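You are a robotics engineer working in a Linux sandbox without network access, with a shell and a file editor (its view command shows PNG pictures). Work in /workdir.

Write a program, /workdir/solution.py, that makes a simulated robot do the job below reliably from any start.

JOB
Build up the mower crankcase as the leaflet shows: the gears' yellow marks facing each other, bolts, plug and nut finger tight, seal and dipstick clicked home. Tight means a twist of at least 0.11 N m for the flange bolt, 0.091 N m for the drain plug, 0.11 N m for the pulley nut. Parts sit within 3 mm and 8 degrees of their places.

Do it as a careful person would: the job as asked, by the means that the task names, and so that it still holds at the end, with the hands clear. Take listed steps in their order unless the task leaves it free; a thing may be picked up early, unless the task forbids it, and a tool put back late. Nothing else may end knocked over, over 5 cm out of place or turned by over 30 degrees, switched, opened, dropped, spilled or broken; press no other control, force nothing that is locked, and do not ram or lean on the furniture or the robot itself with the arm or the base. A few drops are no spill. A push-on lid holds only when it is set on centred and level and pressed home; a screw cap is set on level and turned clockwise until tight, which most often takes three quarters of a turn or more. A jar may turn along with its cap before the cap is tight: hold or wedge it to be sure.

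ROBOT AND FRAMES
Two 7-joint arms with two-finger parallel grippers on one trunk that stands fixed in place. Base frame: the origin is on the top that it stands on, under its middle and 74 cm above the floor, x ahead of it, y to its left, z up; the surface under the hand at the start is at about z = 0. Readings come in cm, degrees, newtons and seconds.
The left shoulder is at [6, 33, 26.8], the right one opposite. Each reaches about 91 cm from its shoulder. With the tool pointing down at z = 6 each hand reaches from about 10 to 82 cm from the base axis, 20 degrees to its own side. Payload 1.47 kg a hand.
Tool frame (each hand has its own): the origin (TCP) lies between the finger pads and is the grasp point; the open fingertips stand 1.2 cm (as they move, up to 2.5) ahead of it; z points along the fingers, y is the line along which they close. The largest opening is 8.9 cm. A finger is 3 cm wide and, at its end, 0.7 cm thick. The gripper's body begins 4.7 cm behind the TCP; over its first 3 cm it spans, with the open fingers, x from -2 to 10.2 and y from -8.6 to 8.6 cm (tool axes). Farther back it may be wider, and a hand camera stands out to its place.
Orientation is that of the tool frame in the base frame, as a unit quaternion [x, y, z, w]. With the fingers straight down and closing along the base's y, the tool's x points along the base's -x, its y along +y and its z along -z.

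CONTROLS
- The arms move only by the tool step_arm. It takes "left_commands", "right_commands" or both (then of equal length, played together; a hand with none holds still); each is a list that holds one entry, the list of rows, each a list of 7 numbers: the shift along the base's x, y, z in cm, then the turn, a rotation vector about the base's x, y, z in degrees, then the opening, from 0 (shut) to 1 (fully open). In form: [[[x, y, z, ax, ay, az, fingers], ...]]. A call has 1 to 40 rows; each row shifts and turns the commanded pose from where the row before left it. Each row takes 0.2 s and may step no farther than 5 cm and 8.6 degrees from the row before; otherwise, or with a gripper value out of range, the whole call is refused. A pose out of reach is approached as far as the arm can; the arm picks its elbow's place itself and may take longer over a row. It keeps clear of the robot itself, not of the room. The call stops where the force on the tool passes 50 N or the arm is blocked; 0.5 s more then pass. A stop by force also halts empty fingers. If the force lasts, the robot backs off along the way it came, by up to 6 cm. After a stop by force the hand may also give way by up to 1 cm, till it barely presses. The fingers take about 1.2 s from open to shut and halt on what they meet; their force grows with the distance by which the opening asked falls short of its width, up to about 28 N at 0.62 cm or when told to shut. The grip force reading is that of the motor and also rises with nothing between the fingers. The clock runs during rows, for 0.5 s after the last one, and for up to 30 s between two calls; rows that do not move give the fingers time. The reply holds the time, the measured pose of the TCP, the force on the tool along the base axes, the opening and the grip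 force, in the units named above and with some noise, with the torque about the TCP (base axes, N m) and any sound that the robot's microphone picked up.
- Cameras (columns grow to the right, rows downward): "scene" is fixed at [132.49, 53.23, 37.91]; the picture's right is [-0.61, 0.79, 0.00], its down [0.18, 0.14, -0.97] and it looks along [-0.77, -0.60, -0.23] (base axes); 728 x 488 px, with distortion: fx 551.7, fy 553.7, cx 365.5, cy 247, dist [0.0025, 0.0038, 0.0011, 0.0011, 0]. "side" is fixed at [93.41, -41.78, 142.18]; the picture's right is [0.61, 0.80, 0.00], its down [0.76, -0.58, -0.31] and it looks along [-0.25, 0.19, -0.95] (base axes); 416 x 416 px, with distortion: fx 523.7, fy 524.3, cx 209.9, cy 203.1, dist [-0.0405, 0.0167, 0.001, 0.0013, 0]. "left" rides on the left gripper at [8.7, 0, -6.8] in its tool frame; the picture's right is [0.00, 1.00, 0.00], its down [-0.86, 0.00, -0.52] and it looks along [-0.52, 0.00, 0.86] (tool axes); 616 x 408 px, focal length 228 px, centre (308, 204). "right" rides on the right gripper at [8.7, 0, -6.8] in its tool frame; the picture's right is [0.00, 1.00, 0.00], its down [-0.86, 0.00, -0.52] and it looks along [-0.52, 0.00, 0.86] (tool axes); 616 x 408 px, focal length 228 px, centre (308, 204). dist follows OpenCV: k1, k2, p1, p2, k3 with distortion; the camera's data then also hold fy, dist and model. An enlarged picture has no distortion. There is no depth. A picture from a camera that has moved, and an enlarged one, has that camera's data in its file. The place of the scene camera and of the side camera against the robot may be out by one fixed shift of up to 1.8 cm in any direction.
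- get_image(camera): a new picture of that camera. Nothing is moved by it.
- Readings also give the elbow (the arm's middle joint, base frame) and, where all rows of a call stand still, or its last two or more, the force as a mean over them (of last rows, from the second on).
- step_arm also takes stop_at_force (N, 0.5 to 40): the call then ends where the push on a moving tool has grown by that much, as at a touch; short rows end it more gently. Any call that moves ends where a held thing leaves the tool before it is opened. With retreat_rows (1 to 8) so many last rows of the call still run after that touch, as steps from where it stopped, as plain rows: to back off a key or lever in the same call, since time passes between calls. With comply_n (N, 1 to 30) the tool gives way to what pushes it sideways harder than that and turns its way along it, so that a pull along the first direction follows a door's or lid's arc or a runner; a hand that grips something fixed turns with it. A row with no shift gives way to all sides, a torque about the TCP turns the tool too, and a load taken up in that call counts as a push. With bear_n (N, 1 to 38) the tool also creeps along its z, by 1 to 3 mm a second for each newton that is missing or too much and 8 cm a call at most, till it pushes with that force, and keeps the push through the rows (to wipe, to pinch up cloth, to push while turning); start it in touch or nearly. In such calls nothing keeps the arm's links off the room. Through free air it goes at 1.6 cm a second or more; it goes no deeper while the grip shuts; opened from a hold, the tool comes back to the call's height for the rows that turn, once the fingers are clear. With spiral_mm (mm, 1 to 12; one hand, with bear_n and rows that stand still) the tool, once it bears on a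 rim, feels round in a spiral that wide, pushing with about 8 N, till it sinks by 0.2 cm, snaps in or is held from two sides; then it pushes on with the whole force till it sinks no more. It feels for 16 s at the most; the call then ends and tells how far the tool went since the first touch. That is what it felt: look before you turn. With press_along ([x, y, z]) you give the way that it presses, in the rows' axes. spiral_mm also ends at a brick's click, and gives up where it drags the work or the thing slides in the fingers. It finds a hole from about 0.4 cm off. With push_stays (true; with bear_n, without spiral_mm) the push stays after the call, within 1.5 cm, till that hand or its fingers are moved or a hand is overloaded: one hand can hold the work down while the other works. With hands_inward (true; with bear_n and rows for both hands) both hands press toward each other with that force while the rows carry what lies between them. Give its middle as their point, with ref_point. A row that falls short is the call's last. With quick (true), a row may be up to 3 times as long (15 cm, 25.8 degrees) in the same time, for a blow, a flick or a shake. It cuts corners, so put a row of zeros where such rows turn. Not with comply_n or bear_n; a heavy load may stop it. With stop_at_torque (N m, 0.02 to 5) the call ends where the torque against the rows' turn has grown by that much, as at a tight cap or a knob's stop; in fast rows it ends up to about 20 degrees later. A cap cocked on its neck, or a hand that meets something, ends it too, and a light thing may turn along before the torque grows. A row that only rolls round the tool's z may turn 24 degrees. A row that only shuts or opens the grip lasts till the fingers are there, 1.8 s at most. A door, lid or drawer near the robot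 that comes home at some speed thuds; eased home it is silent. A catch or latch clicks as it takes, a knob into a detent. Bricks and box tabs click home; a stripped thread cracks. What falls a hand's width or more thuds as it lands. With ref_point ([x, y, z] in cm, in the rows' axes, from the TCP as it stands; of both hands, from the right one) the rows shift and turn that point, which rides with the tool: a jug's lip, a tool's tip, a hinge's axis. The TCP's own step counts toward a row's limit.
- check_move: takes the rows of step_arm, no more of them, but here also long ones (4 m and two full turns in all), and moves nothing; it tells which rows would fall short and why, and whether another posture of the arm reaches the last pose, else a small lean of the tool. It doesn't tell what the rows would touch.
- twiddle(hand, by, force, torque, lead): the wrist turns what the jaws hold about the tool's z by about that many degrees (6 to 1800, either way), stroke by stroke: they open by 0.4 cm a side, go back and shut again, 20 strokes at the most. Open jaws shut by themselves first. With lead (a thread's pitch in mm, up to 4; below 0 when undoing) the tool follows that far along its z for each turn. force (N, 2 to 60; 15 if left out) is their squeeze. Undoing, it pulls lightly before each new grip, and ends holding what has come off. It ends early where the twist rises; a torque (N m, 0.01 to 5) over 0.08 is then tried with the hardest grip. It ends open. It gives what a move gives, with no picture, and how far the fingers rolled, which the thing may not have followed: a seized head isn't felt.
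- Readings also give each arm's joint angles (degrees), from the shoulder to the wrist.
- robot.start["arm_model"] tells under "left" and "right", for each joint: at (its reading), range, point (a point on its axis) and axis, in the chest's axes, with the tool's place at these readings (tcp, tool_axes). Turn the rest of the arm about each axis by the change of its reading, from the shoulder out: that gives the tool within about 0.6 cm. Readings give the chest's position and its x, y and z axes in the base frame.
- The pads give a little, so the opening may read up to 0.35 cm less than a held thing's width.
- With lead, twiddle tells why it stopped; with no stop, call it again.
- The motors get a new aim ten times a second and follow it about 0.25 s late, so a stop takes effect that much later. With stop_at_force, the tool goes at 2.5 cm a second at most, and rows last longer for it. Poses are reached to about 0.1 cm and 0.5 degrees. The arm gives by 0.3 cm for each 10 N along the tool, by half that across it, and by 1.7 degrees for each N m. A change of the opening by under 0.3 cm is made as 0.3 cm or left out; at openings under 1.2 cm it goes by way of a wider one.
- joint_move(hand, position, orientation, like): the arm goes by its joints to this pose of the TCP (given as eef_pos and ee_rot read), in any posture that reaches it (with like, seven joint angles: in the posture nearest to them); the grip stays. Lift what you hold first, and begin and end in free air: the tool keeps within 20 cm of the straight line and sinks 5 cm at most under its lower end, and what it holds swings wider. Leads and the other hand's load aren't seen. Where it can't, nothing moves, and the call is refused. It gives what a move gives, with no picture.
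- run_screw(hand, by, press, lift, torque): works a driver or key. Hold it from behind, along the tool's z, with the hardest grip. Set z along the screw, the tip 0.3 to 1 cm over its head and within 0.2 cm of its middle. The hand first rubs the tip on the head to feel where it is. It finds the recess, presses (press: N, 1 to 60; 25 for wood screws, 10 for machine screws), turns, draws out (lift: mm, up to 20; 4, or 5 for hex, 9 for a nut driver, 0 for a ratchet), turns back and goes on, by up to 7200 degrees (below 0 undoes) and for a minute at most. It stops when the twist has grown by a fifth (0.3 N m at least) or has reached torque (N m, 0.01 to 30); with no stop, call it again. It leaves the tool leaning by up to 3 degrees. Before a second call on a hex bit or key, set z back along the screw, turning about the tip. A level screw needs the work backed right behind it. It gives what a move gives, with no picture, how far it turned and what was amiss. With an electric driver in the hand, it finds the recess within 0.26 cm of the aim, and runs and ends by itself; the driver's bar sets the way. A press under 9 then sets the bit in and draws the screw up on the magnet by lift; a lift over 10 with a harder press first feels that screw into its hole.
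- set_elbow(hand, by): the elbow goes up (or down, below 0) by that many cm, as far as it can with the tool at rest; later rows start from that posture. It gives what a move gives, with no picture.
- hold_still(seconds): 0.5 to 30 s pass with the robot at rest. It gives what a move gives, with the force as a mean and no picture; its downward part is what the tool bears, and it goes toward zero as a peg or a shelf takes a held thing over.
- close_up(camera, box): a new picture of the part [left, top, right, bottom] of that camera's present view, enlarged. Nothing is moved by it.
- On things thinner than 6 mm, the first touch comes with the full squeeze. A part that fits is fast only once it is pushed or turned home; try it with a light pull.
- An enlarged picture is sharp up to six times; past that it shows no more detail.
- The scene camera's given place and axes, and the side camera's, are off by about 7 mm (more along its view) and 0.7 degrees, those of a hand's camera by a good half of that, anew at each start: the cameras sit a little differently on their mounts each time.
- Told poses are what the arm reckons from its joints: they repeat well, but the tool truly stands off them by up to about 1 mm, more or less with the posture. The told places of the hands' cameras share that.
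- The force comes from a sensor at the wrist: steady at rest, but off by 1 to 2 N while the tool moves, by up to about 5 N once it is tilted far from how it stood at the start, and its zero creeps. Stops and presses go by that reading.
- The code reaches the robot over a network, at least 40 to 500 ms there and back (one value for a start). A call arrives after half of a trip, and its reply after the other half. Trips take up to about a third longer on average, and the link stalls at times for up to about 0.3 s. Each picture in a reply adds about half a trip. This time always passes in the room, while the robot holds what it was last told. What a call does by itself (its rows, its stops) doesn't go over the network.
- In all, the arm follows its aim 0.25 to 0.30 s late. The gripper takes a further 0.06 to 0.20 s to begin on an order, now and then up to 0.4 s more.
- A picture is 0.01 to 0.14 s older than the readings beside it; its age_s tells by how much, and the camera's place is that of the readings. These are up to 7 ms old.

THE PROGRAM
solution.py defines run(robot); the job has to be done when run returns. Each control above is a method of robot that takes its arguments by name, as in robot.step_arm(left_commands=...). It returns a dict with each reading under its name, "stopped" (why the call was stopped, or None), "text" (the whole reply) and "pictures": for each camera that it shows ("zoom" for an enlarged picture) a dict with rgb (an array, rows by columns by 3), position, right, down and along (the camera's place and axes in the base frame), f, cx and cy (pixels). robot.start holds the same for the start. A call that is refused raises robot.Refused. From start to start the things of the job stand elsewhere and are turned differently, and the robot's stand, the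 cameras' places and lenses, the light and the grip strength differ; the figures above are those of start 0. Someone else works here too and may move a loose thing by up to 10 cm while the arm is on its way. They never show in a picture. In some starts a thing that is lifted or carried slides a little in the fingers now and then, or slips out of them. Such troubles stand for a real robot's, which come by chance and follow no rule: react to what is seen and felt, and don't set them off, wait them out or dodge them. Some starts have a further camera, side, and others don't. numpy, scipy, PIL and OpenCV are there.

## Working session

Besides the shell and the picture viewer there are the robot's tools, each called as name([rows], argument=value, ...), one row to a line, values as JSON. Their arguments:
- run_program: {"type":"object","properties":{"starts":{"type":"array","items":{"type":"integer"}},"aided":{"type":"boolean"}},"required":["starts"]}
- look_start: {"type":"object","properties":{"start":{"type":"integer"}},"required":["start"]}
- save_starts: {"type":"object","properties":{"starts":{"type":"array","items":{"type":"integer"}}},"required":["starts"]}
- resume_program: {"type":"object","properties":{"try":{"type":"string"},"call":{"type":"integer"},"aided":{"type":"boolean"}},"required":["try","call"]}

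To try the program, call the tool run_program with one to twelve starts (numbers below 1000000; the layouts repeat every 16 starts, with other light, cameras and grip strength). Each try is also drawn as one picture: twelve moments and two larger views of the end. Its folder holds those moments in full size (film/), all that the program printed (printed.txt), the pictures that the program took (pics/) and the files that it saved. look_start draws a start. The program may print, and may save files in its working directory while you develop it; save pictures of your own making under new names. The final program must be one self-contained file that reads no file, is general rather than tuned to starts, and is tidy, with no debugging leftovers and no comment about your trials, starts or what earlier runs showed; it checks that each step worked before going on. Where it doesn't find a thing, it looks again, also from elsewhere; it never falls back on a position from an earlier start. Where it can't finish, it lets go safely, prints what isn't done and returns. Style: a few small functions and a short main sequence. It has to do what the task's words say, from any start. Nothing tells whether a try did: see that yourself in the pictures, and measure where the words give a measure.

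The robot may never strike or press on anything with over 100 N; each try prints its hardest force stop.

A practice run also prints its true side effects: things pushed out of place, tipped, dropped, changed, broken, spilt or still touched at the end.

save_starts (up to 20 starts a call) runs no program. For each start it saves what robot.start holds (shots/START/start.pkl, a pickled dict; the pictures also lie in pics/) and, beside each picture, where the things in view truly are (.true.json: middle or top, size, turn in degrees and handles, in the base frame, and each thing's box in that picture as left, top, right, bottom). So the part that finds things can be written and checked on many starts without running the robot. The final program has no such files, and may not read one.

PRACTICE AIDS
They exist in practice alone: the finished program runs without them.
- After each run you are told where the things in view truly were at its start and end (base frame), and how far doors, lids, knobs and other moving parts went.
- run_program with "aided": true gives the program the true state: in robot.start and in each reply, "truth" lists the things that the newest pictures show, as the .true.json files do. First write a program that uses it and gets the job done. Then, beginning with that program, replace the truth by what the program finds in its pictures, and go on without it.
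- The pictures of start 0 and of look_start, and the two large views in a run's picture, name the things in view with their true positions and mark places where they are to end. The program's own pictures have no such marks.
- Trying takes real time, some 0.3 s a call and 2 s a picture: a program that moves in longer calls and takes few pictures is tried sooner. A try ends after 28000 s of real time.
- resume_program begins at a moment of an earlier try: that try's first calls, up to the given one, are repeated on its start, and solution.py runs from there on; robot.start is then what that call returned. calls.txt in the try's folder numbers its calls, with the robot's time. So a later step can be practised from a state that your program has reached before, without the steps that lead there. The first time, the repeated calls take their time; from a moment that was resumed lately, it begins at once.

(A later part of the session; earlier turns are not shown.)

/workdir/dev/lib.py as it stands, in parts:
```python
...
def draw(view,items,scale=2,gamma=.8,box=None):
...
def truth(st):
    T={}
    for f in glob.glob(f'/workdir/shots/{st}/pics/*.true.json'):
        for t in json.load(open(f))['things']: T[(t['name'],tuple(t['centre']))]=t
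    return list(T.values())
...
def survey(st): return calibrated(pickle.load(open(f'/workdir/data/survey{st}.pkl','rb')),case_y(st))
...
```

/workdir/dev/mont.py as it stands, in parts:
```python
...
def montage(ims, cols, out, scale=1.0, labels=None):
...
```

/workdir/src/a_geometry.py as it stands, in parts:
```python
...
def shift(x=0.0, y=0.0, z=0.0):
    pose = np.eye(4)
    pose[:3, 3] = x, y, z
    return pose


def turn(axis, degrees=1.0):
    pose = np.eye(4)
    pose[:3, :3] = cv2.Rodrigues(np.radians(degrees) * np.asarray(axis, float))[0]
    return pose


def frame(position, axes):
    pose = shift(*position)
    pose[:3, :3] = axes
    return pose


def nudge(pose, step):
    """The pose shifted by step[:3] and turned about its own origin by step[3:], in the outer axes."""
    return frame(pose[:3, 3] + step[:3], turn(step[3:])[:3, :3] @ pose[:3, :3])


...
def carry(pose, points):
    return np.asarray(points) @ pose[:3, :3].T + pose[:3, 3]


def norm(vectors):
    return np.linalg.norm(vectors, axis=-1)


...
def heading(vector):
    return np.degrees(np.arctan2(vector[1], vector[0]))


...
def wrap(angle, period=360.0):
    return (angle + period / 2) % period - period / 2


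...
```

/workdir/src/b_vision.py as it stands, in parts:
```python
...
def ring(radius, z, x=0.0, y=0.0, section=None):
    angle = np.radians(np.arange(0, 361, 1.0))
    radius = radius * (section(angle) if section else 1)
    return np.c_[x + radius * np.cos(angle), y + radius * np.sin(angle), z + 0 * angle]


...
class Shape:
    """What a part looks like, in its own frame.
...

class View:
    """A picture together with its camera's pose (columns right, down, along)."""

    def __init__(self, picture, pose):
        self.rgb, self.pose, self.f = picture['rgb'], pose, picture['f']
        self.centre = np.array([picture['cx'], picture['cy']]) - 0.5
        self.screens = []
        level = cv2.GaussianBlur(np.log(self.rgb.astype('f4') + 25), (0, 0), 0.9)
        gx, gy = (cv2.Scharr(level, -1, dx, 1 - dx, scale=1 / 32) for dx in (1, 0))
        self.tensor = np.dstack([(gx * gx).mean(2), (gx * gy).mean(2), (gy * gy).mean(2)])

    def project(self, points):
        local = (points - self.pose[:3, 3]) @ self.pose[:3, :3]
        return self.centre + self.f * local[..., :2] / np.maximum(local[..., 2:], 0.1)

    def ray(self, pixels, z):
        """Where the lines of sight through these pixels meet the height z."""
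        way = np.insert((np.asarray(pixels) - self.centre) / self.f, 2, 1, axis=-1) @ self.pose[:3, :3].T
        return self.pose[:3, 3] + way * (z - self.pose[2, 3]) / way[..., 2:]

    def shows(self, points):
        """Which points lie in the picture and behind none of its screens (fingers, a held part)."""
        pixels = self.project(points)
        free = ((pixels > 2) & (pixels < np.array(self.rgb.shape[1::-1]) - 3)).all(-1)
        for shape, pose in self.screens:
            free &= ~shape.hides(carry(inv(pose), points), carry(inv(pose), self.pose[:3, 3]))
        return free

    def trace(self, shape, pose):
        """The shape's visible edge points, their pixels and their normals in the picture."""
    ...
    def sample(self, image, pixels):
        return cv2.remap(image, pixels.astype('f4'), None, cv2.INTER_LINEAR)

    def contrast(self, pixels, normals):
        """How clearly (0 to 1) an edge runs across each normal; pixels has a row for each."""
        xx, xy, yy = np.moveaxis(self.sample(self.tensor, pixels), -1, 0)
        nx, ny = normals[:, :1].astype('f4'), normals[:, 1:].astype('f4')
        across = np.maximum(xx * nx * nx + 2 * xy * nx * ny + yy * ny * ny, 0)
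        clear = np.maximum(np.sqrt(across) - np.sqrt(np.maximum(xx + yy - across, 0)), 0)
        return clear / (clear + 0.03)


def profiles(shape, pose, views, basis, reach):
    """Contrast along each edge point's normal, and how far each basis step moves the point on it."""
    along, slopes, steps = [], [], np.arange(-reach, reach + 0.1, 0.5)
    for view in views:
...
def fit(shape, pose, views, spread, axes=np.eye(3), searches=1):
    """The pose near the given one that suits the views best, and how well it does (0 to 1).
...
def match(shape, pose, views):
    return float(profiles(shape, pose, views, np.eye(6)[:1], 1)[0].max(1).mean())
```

```bash
cd /workdir && cat > src/c_models.py <<'EOF'


# ---------------------------------------------------------------- the case and its parts
# Places are given in the case's frame: under its middle, at the height of the table.

BOARD, RIM = 1.0, 9.48
LID = RIM + 0.2
CRANK, CAM_BORE, GOVERNOR_PIN = (0, -1.85), (0, 3.55), (0, -5.45)
BOLT_HOLES = [(5.1, 8.46), (-5.1, -8.46), (5.1, -8.46), (-5.1, 8.46)]
DOWEL_HOLES = [(-6.05, -4.0), (6.05, 4.0)]
DIPSTICK_HOLE, DRAIN_HOLE = (2.9, -5.95), (2.2, 5.15)


def rounded_box(x, y, radius, z):
    angles = np.radians([90 * k + a for k in range(5) for a in (0, 30, 60, 90)][:17])
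    corners = np.repeat([(1, 1), (-1, 1), (-1, -1), (1, -1), (1, 1)], 4, 0)[:17] * [x - radius, y - radius]
    return np.c_[corners + radius * np.c_[np.cos(angles), np.sin(angles)], np.full(17, z)]


def joint_face(z):
    """The outline that case, gasket and cover share: a rounded box with six eyes."""
    lines = [[(-2.5, 8.77 * s, z), (2.5, 8.77 * s, z)] for s in (1, -1)]
    lines += [[(5.42 * s, -5.9 * s, z), (5.42 * s, 3.1 * s, z)] for s in (1, -1)]
    for x, y in BOLT_HOLES + DOWEL_HOLES:
        corner = (x, y) in BOLT_HOLES
        eye = ring(1.1 if corner else 1.04, z, x, y)[1:]
        lines += [ring(0.45 if corner else 0.55, z, x, y),
                  np.roll(eye, 230 - 2 * round(heading((x, 0.6 * y * corner))), 0)[:460]]
    return lines


def teeth(count, root, tooth_at):
    """Cross-section of a gear of radius 1 with a tooth at the angle tooth_at."""
    def section(angle):
        phase = np.abs(wrap((np.degrees(angle) - tooth_at) * count / 360, 1))
        return np.interp(phase, (0.05, 0.17, 0.26), (1, (1 + root) / 2, root))
    return section


def flatted(depth):
    """Cross-section of radius 1 with a flat towards -y."""
    return lambda angle: np.minimum(1, depth / np.maximum(-np.sin(angle), 0.01))


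def rod(*profile, section=None):
    return [(0, profile[0][1]), *profile, (0, profile[-1][1])], section


def tube(*profile):
    return profile, None


def bar(half, y0, y1, z):
    return [(-half, y0, z), (half, y0, z), (half, y1, z), (-half, y1, z), (-half, y0, z)]


class Part:
    """A kind of part. Its frame has the origin under it and stands as it is built in.

    rests: the tilts in which it may lie about. period: the turn about z after which shape looks
    the same (0 if it is round). key: the edges that tell such turns apart.
    """

    def __init__(self, name, colour, shape, rests=(0,), period=0, key=None, count=1):
        self.name, self.colour, self.shape, self.count = name, colour, shape, count
        self.rests, self.period, self.key = rests, period, key
        points = shape.marks[:, :3]
        self.height, self.radius = points[:, 2].max(), norm(points[:, :2]).max()
        self.points = np.vstack([points, points * [1, 1, 0]]) if not shape.solids else points
        self.middle = np.array([0, 0, self.height / 2])

    def attitudes(self):
        """Ways to lie on a level top with the middle over the origin."""
        for rest in self.rests:
            upright = rest % 180 == 0
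            step = np.clip(30 / self.radius, 4, 20) if upright else 15
            for angle in np.arange(0, max(self.period, 1) if upright else 360, step):
                pose = turn(Z, angle) @ turn(Y, rest) @ shift(*-self.middle)
                yield shift(z=-carry(pose, self.points)[:, 2].min()) @ pose


CASE = Shape(lines=[*joint_face(RIM), rounded_box(4.7, 8.05, 2.15, RIM)], spacing=0.2)
CRANK_GEAR = Part('crank gear', 'grey', Shape(
    rod((2.02, 0), (2.02, 1.0), section=teeth(16, 0.75, 90)), rod((1.45, 1.0), (1.45, 1.8)),
    lines=[ring(1.12, 1.8)]), period=22.5, key=Shape(lines=[bar(0.3, 1.12, 1.45, 1.82)], spacing=0.05))
CAMSHAFT = Part('camshaft', 'grey', Shape(
    rod((3.8, 2.65), (3.8, 3.65), section=teeth(32, 0.87, 95.625)),
    rod((0.7, 3.65), (0.7, 5.82), (0.52, 6.0)), rod((0.52, 0), (0.7, 0.18), (0.7, 2.65)),
    lines=[ring(2.9, 3.65), ring(1.15, 3.65)], spacing=0.15),
    period=11.25, key=Shape(lines=[bar(0.2, -3.0, -1.25, 3.67)], spacing=0.08))
GOVERNOR_GEAR = Part('governor gear', 'grey', Shape(
    rod((1.97, 0), (1.97, 0.9), section=teeth(16, 0.76, 101.25)), rod((1.25, 0.9), (1.25, 1.4)),
    lines=[ring(0.85, 1.4), ring(0.32, 1.4)]), period=22.5)
SPOOL = Part('governor spool', 'red', Shape(
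    rod((0.9, 0), (0.9, 0.2), (0.65, 0.2), (0.65, 1.7), (0.57, 1.8))), rests=(0, 98, 180))
THRUST_WASHER = Part('thrust washer', 'red', Shape(tube((1.0, 0), (1.7, 0), (1.7, 0.2), (1.0, 0.2))))
BEARING = Part('bearing', 'blue', Shape(
    tube((1.0, 0), (2.0, 0), (2.0, 1.2), (1.0, 1.2)), lines=[ring(1.65, 1.2), ring(1.27, 1.2)]))
DOWEL = Part('dowel', 'grey', Shape(
    rod((0.38, 0), (0.5, 0.14), (0.5, 2.26), (0.38, 2.4)), spacing=0.08), rests=(0, 90), count=2)
GASKET = Part('gasket', 'green', Shape(
    lines=[*joint_face(0.2), rounded_box(4.7, 8.05, 2.15, 0.2)], spacing=0.2), period=180)
COVER = Part('cover', 'grey', Shape(lines=[
    *joint_face(1.6), ring(2.2, 3.1, *CRANK), ring(1.74, 3.1, *CRANK), ring(1.02, 2.45, *CRANK),
    ring(0.54, 2.1, *DIPSTICK_HOLE), ring(0.85, 2.1, *DIPSTICK_HOLE),
    ring(0.57, 2.35, *DRAIN_HOLE), ring(0.93, 2.35, *DRAIN_HOLE)], spacing=0.2), period=360)
BOLT = Part('bolt', 'grey', Shape(
    rod((0.33, 0), (0.4, 0.1), (0.4, 2.4), (0.9, 2.4), (0.9, 2.6)),
    rod((0.65, 2.6), (0.65, 3.6), (0.55, 3.7), section=hexagon), spacing=0.1),
    rests=(0, 78, 180), period=60, count=4)
SEAL = Part('seal', 'red', Shape(tube((1.05, 0), (1.7, 0), (1.7, 1.0), (1.05, 1.0))), rests=(0, 30))
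DIPSTICK = Part('dipstick', 'yellow', Shape(rod(
    (0.2, 0), (0.2, 3.4), (0.5, 3.55), (0.5, 4.1), (1.05, 4.1), (1.05, 5.8), (0.9, 5.95))), rests=(0, 90))
PLUG = Part('drain plug', 'yellow', Shape(
    rod((0.5, 0), (0.5, 0.8), (0.95, 0.8), (0.95, 1.0)), rod((0.75, 1.0), (0.75, 2.0), section=hexagon),
    spacing=0.1), rests=(0, 90, 180), period=60)
PULLEY = Part('pulley', 'grey', Shape(
    rod((2.7, 0), (2.7, 0.15), (1.9, 0.8), (1.9, 1.2), (2.7, 1.85), (2.7, 2.0)), lines=[ring(0.85, 2.0)]),
    key=Shape(lines=[ring(0.85, 2.0, section=flatted(0.72))], spacing=0.05))
PULLEY_WASHER = Part('pulley washer', 'grey', Shape(tube((0.57, 0), (1.5, 0), (1.5, 0.3), (0.57, 0.3))))
NUT = Part('nut', 'grey', Shape(
    rod((0.8, 0), (0.8, 1.0), section=hexagon), lines=[ring(0.55, 1.0), ring(0.55, 0)], spacing=0.08),
    rests=(0, 90), period=60)
LARGEST_FIRST = [GASKET, COVER, CAMSHAFT, BEARING, PULLEY, CRANK_GEAR, GOVERNOR_GEAR, DIPSTICK, SEAL,
                 THRUST_WASHER, PULLEY_WASHER, SPOOL, PLUG, BOLT, NUT, DOWEL]

# The fittings of the kit's board, as boxes: middle x, middle y, half length, half width, top.
CASE_BOXES = [(0, 0, 6.2, 9.6, RIM), (0, 0, 7.1, 5.1, RIM), (-9.2, -1.85, 3.2, 3.6, 8.3), (*CRANK, 1, 1, 17.2)]
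FITTINGS = [(0, 0, 16, 41, BOARD), (0, 0, 7.5, 11, 1.8), (5, 17.5, 1.15, 1.15, 5.0), (9.5, -25, 1.3, 1.3, 2.5),
            (13, 24.5, 1.15, 1.15, 2.2), (7, -39, 0.3, 0.3, 2.2), (5, -16.5, 0.85, 0.85, 2.1),
            (5, -16.5, 1.9, 0.25, 1.9), (5, 33, 0.45, 0.45, 2.3), (5, 33, 1.7, 0.25, 1.9),
            *[(13, y, 1.15, 1.15, 1.8) for y in (-9, -4)], *[(-8, y, 6.3, 0.35, 2.0) for y in (-22, -33)],
            *[(13, y, 0.95, 0.95, 3.55) for y in (2, 7.5, 13, 18.5)]]
TABLE_FRONT, LEAFLET_FRONT = 69.5, 31.0
EOF
sed -i 's/angle = np.radians(np.arange(0, 361, 1.0))/angle = np.radians(np.arange(0, 360.1, 0.5))/' src/b_vision.py
cat > src/d_search.py <<'EOF'


# ---------------------------------------------------------------- finding things in pictures

CAMERA = frame([8.66, 0, -6.8], np.array([[0, 1, 0], [-0.856, 0, -0.517], [-0.517, 0, 0.856]]).T)


def calibrate(views, case):
    """The camera's true place on the hand, the case's pose and the error left, in pixels."""
    points = CASE.marks[::10, :3]
    seen = [view.project(carry(fit(CASE, case, [view], (.8, .8, .8, .5, .5, .5), searches=2)[0], points))
            for _, view in views]

    def errors(x):
        for tool, view in views:
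            view.pose = tool @ nudge(CAMERA, x[:6])
        placed = carry(nudge(case, np.r_[x[6:8], 0, 0, 0, x[8]]), points)
        return np.ravel([view.project(placed) - pixels for (_, view), pixels in zip(views, seen)])

    x = optimize.least_squares(errors, np.zeros(9)).x
    return nudge(CAMERA, x[:6]), nudge(case, np.r_[x[6:8], 0, 0, 0, x[8]]), errors(x).std()


def scan(shape, poses, view, reach, step):
    """Each pose slid sideways, by up to reach, to where its edges match best; the best come first."""
    slides = np.mgrid[-reach:reach + 1e-6:step, -reach:reach + 1e-6:step, 0:1].reshape(3, -1).T
    slack = round(0.6 * step * view.f / norm(poses[0][:3, 3] - view.pose[:3, 3]))
    fields, found = view.fields(max(slack, 1)), []
    for pose in poses:
        points, _, normals = view.trace(shape, pose)
        if len(points) > 20:
            some = np.linspace(0, len(points) - 1, min(len(points), 120)).astype(int)
            bins = np.round(np.arctan2(normals[some, 1], normals[some, 0]) * 8 / np.pi).astype(int) % 8
            u, v = np.moveaxis(view.project(points[some] + slides[:, None]) + 0.5, -1, 0).astype(int)
            merit = fields[bins, v.clip(0, fields.shape[1] - 1), u.clip(0, fields.shape[2] - 1)].mean(1)
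            found.append((merit.max(), shift(*slides[merit.argmax()]) @ pose))
    return [pose for _, pose in sorted(found, key=lambda entry: -entry[0])]


def tints(view):
    """Logarithm of red over green and of blue over green for every pixel."""
    level = np.log(cv2.GaussianBlur(view.rgb.astype('f4'), (0, 0), 1) + 8)
    return level[..., ::2] - level[..., 1:2]


def colours(view, wood):
    """Masks of the parts' colours, judged against the tint of the wooden board."""
    red, blue = np.moveaxis(tints(view) - wood, -1, 0)
    return {'grey': (blue > 0.11) & (blue < 0.45) & (red > -0.24) & (red < 0.2), 'blue': blue > 0.45,
            'red': red > 0.38, 'yellow': (blue < -0.5) & (red < 0.45), 'green': (red < -0.25) & (blue < 0.4)}


def silhouette(view, points, grow=0):
    mask = np.zeros(view.rgb.shape[:2], 'u1')
    cv2.fillConvexPoly(mask, cv2.convexHull(np.int32(view.project(points).clip(-5000, 5000) + 0.5)), 1)
    return cv2.dilate(mask, np.ones((2 * grow + 1,) * 2)) > 0


def box_corners(x, y, half_x, half_y, top):
    return np.array(list(itertools.product((x - half_x, x + half_x), (y - half_y, y + half_y), (0, top))))


def floor_at(case, point):
    x, y, _ = carry(inv(case), point)
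    return BOARD if abs(x) < FITTINGS[0][2] and abs(y) < FITTINGS[0][3] else 0.0


def orient(part, pose, views):
    """The pose turned about the part's axis so that its flats, teeth or mark lie as in the views."""
    if part.key:
        turns = np.arange(0, 360, part.period or 4)
    else:
        turns = np.arange(0, part.period, part.period / 8) if 0 < part.period <= 60 else [0]
    return max((pose @ turn(Z, angle) for angle in turns),
               key=lambda turned: match(part.key or part.shape, turned, views))


def candidates(part, view, mask, case):
    """(score, pose) for every patch of the mask that may be this part."""
    scale = view.f / view.pose[2, 3] / 1.1
    gap = np.ones((int(0.25 * scale) | 1,) * 2)
    patches = cv2.morphologyEx(mask.astype('u1'), cv2.MORPH_CLOSE, gap)
    for outline in cv2.findContours(patches, cv2.RETR_EXTERNAL, cv2.CHAIN_APPROX_SIMPLE)[0]:
        (u, v), radius = cv2.minEnclosingCircle(outline)
        hull, span = cv2.convexHull(outline), radius / scale
        if not 0.55 * part.radius < span < 1.5 * part.shape.size or cv2.contourArea(hull) < (0.5 * scale) ** 2:
            continue
        floor = floor_at(case, view.ray((u, v), BOARD))
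        place = view.ray((u, v), floor + part.height / 2) * [1, 1, 0] + floor * Z
        patch = cv2.fillConvexPoly(np.zeros_like(patches), hull, 1) > 0
        poses = [shift(*place) @ attitude for attitude in part.attitudes()]
        for pose in scan(part.shape, poses, view, 0.5 + 0.3 * span, 0.12 + 0.03 * span)[:2]:
            lean = 30 / (part.shape.size + 1)
            pose, score = fit(part.shape, orient(part, pose, [view]), [view], (.2, .2, .4, lean, lean, lean))
            body = silhouette(view, carry(pose, part.points))
            seen = view.shows(carry(pose, part.points)).mean()
            yield score * seen * np.sqrt((body & patch).sum() / (body | patch).sum()), pose


def inventory(views, case, parts):
    """For each of the parts its likeliest poses, best first, as (score, pose)."""
    board = carry(case, np.mgrid[-15:16, -40:41, 1:2].reshape(3, -1).T)
    masks, found = [], {}
    for view in views:
        free = view.ray(np.dstack(np.mgrid[:408, :616][::-1]), 0)[..., 0]
        free = (free < TABLE_FRONT) & (free > LEAFLET_FRONT - 5)
        for box in CASE_BOXES:
            free &= ~silhouette(view, carry(case, box_corners(*box)), 2)
        masks.append({name: mask & free for name, mask in colours(view, view.wood).items()})
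        masks[-1]['green'] &= silhouette(view, board)
    for part in parts:
        ranked = sorted((entry for view, mask in zip(views, masks)
                         for entry in candidates(part, view, mask[part.colour], case)), key=lambda e: -e[0])
        found[part] = []
        for score, pose in ranked:
            apart = [norm((pose - other)[:2] @ [*part.middle, 1]) for _, other in found[part]]
            if score > 0.25 and min(apart, default=99) > max(1.3, part.radius):
                found[part].append((score, pose))
        for (score, pose), (view, mask) in itertools.product(found[part][:part.count], zip(views, masks)):
            if score > 0.45 and part is not GASKET:
                body = silhouette(view, carry(pose, part.points), 2)
                mask.update({name: pixels & ~body for name, pixels in mask.items()})
    return found
EOF
python3 - <<'EOF'
s=open('/workdir/src/b_vision.py').read()
s=s.replace("        self.screens = []\n","        self.screens, self.cache = [], {}\n")
s=s.replace('''    def contrast(self, pixels, normals):
        """How clearly (0 to 1) an edge runs across each normal; pixels has a row for each."""
        xx, xy, yy = np.moveaxis(self.sample(self.tensor, pixels), -1, 0)
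        nx, ny = normals[:, :1].astype('f4'), normals[:, 1:].astype('f4')
        across = np.maximum(xx * nx * nx + 2 * xy * nx * ny + yy * ny * ny, 0)
        clear = np.maximum(np.sqrt(across) - np.sqrt(np.maximum(xx + yy - across, 0)), 0)
        return clear / (clear + 0.03)
''','''    def contrast(self, pixels, normals):
        """How clearly an edge runs across each normal; pixels has a row of places for each."""
        return clearness(self.sample(self.tensor, pixels), *np.float32(normals.T[..., None]))

    def fields(self, slack):
        """For eight directions, the clearest edge within slack pixels of each pixel."""
        if slack not in self.cache:
            fields = [clearness(self.tensor, np.cos(a), np.sin(a)) for a in np.arange(8, dtype='f4') * np.pi / 8]
            fields = [cv2.blur(cv2.dilate(field, np.ones((2 * slack + 1,) * 2)), (3, 3)) for field in fields]
            self.cache[slack] = np.array(fields, 'f2')
        return self.cache[slack]
''')
s=s.replace('''class View:''','''def clearness(tensor, nx, ny):
    """How clearly (0 to 1) the picture changes along (nx, ny) and not across it."""
    xx, xy, yy = np.moveaxis(tensor, -1, 0)
    along = np.maximum(xx * nx * nx + 2 * xy * nx * ny + yy * ny * ny, 0)
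    clear = np.maximum(np.sqrt(along) - np.sqrt(np.maximum(xx + yy - along, 0)), 0)
    return clear / (clear + 0.03)


class View:''')
open('/workdir/src/b_vision.py','w').write(s)
EOF
cd dev && cat > t_inv.py <<'EOF'
import sys; sys.path.insert(0,'/workdir/dev')
import os; os.environ['OMP_NUM_THREADS']=os.environ['OPENBLAS_NUM_THREADS']='1'
from lib import *
cv2.setNumThreads(1)
NAMES={'bearing':'crank bearing','dowel':'dowel pin','gasket':'case gasket','cover':'sump cover','bolt':'flange bolt','pulley':'drive pulley'}
def one(st):
    V=survey(st); T=[v for v in V if v.tag=='tile']; K=V[0].case
    board=carry(K,np.mgrid[-15:16,-40:41,1:2].reshape(3,-1).T)
    for h in ('left','right'):
        w=np.median(np.vstack([v.sample(tints(v),v.project(board[v.shows(board)])[None])[0] for v in T if v.hand==h]),0)
        for v in T:
            if v.hand==h: v.wood=w
    t=time.process_time(); F=inventory(T,K,LARGEST_FIRST); t=time.process_time()-t
    tr=truth(st); line=f'{st} {t:.0f}s '
    for p,L in F.items():
        g=[np.array(x['centre']) for x in tr if x['name']==NAMES.get(p.name,p.name)]
        s=''
        for k,(sc,pose) in enumerate(L[:p.count+1]):
            ok=min([norm((carry(pose,p.middle)-c)[:2]) for c in g],default=-1)
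            s+=('|' if k==p.count else ' ')+f'{sc*100:.0f}'+('!' if k<p.count and ok>.8 else '')
        if len(L)<p.count: s+=' MISSING'
        line+=' '+''.join(w[:3] for w in p.name.split())+s+';'
    pickle.dump({p.name:L for p,L in F.items()},open(f'/workdir/data/inv{st}.pkl','wb'))
    ims=[]
    for p,L in F.items():
        for k in range(p.count):
            if k>=len(L): ims.append(np.zeros((110,110,3),'u1')); continue
            pose=L[k][1]; c=carry(pose,p.middle)
            v=min(T,key=lambda v:norm(v.project(c)-[308,204])); u,w=v.project(c); r=p.shape.size*9+8
            ims.append(cv2.resize(draw(v,[(p.shape,pose)],3,box=(u-r,w-r,u+r,w+r)),(110,110),interpolation=cv2.INTER_AREA))
    return line,ims
if __name__=='__main__':
    from multiprocessing import Pool
    sts=[int(a) for a in sys.argv[1:]] or range(16); ims=[]
    for line,im in Pool(2).imap(one,sts): print(line); ims+=im[2:]
    montage(ims,18,'/tmp/m.png')
EOF
time python3 t_inv.py
```

```text
0 13s  gas 77; cov 85; cam 76; bea 70; pul 80|30; cragea 72!|71; govgea 65!; dip 66|47; sea 84|81; thrwas 82!; pulwas 89|31; govspo 82; draplu 77; bol 73! 45 42! 37!|37; nut 42|41; dow 74 60|50;
1 15s  gas 69; cov 81; cam 75; bea 66; pul 76|34; cragea 67!|64; govgea 56!; dip 61|45; sea 83|77; thrwas 79!; pulwas 86|28; govspo 83; draplu 72; bol 62! 37! 36! 35!|33; nut 51|44; dow 62 55!|50;
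2 12s  gas 73; cov 79; cam 73; bea 65; pul 80|28; cragea 71|70; govgea 82; dip 66|37; sea 84|77; thrwas 79!; pulwas 88; govspo 80; draplu 72; bol 37 37! 37! 34|33; nut 44|40; dow 67! 55!|53;
3 13s  gas 74; cov 81; cam 72; bea 62; pul 77|30; cragea 68!|64; govgea 57!; dip 67|42; sea 81|78; thrwas 81!; pulwas 88; govspo 79|40; draplu 74; bol 73 72! 40! 33!|33; nut 45|41; dow 68 54!|54;
4 14s  gas 74; cov 83; cam 71; bea 63; pul 83|29; cragea 66!|60; govgea 57!; dip 64|32; sea 82|73; thrwas 68!; pulwas 88|28; govspo 81; draplu 54; bol 73 64! 46! 43|41; nut 37|37; dow 70 51|50;
5 12s  gas 76; cov 79; cam 78; bea 66; pul 80|35; cragea 75|58; govgea 73; dip 66|42; sea 84|71; thrwas 70!; pulwas 86|30; govspo 83; draplu 68; bol 65! 49 47! 39|37; nut 33|30; dow 70 59|47;
6 10s  gas 72; cov 80; cam 72; bea 62; pul 81|30; cragea 69!|61; govgea 56!; dip 68|52; sea 82|76; thrwas 71!; pulwas 87|34; govspo 79|25; draplu 73; bol 77! 45! 36 36|35; nut 45|37; dow 75 67|63;
7 12s  gas 69; cov 62; cam 68; bea 61; pul 84|33; cragea 66!|56; govgea 49!; dip 66; sea 79|76; thrwas 69!; pulwas 89|29; govspo 76; draplu 74; bol 72 64! 50 46|44; nut 41|35; dow 72 67|62;
8 12s  gas 71; cov 63; cam 66; bea 60; pul 83|27; cragea 63!|56; govgea 51!; dip 70|47; sea 80|77; thrwas 77; pulwas 89|26; govspo 80; draplu 73; bol 73 59! 39 35!|33; nut 48|44; dow 58! 57|54;
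9 13s  gas 69; cov 81; cam 66; bea 59; pul 73|31; cragea 61!|55; govgea 51!; dip 64|36; sea 79|76; thrwas 72!; pulwas 88|28; govspo 80; draplu 72; bol 66! 40! 38! 35!|31; nut 41|39; dow 51 49!|46;
10 12s  gas 71; cov 79; cam 72; bea 64; pul 65|34; cragea 68!|63; govgea 55!; dip 65|41; sea 83|74; thrwas 77!; pulwas 86|30; govspo 83|32; draplu 67; bol 70! 42! 35 34!|31; nut 45|38; dow 74 68|51;
11 13s  gas 72; cov 83; cam 70; bea 59; pul 83|29; cragea 64!|63; govgea 58!; dip 70|46; sea 81|81; thrwas 83!; pulwas 88|26; govspo 81; draplu 73; bol 69 45! 44 40!|33; nut 75|41; dow 77 53|51;
12 12s  gas 70; cov 84; cam 70; bea 62; pul 85|28; cragea 66!|57; govgea 51!; dip 66|48; sea 80|76; thrwas 70!; pulwas 89; govspo 81; draplu 62; bol 43 43 40 33!|31; nut 43|41; dow 72 57|57;
13 10s  gas 68; cov 78; cam 73; bea 66; pul 84|27; cragea 69!|66; govgea 62!; dip 52|46; sea 84|79; thrwas 81!; pulwas 89|26; govspo 80; draplu 41; bol 75 40! 40 34!|33; nut 47|44; dow 63 61!|61;
14 11s  gas 71; cov 76; cam 72; bea 62; pul 75|32; cragea 65!|62; govgea 57!; dip 67|39; sea 81|78; thrwas 72!; pulwas 87; govspo 83|41; draplu 71; bol 65! 49 40! 39|35; nut 49|48; dow 69 53|53;
15 13s  gas 67; cov 82; cam 69; bea 62; pul 82|28; cragea 65!|58; govgea 53!; dip 48|46; sea 80|77; thrwas 79!; pulwas 88; govspo 80; draplu 45; bol 69! 47! 45! 41|37; nut 57|40; dow 57! 54|53;
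real	1m54.871s
user	3m34.879s
sys	0m1.389s
```

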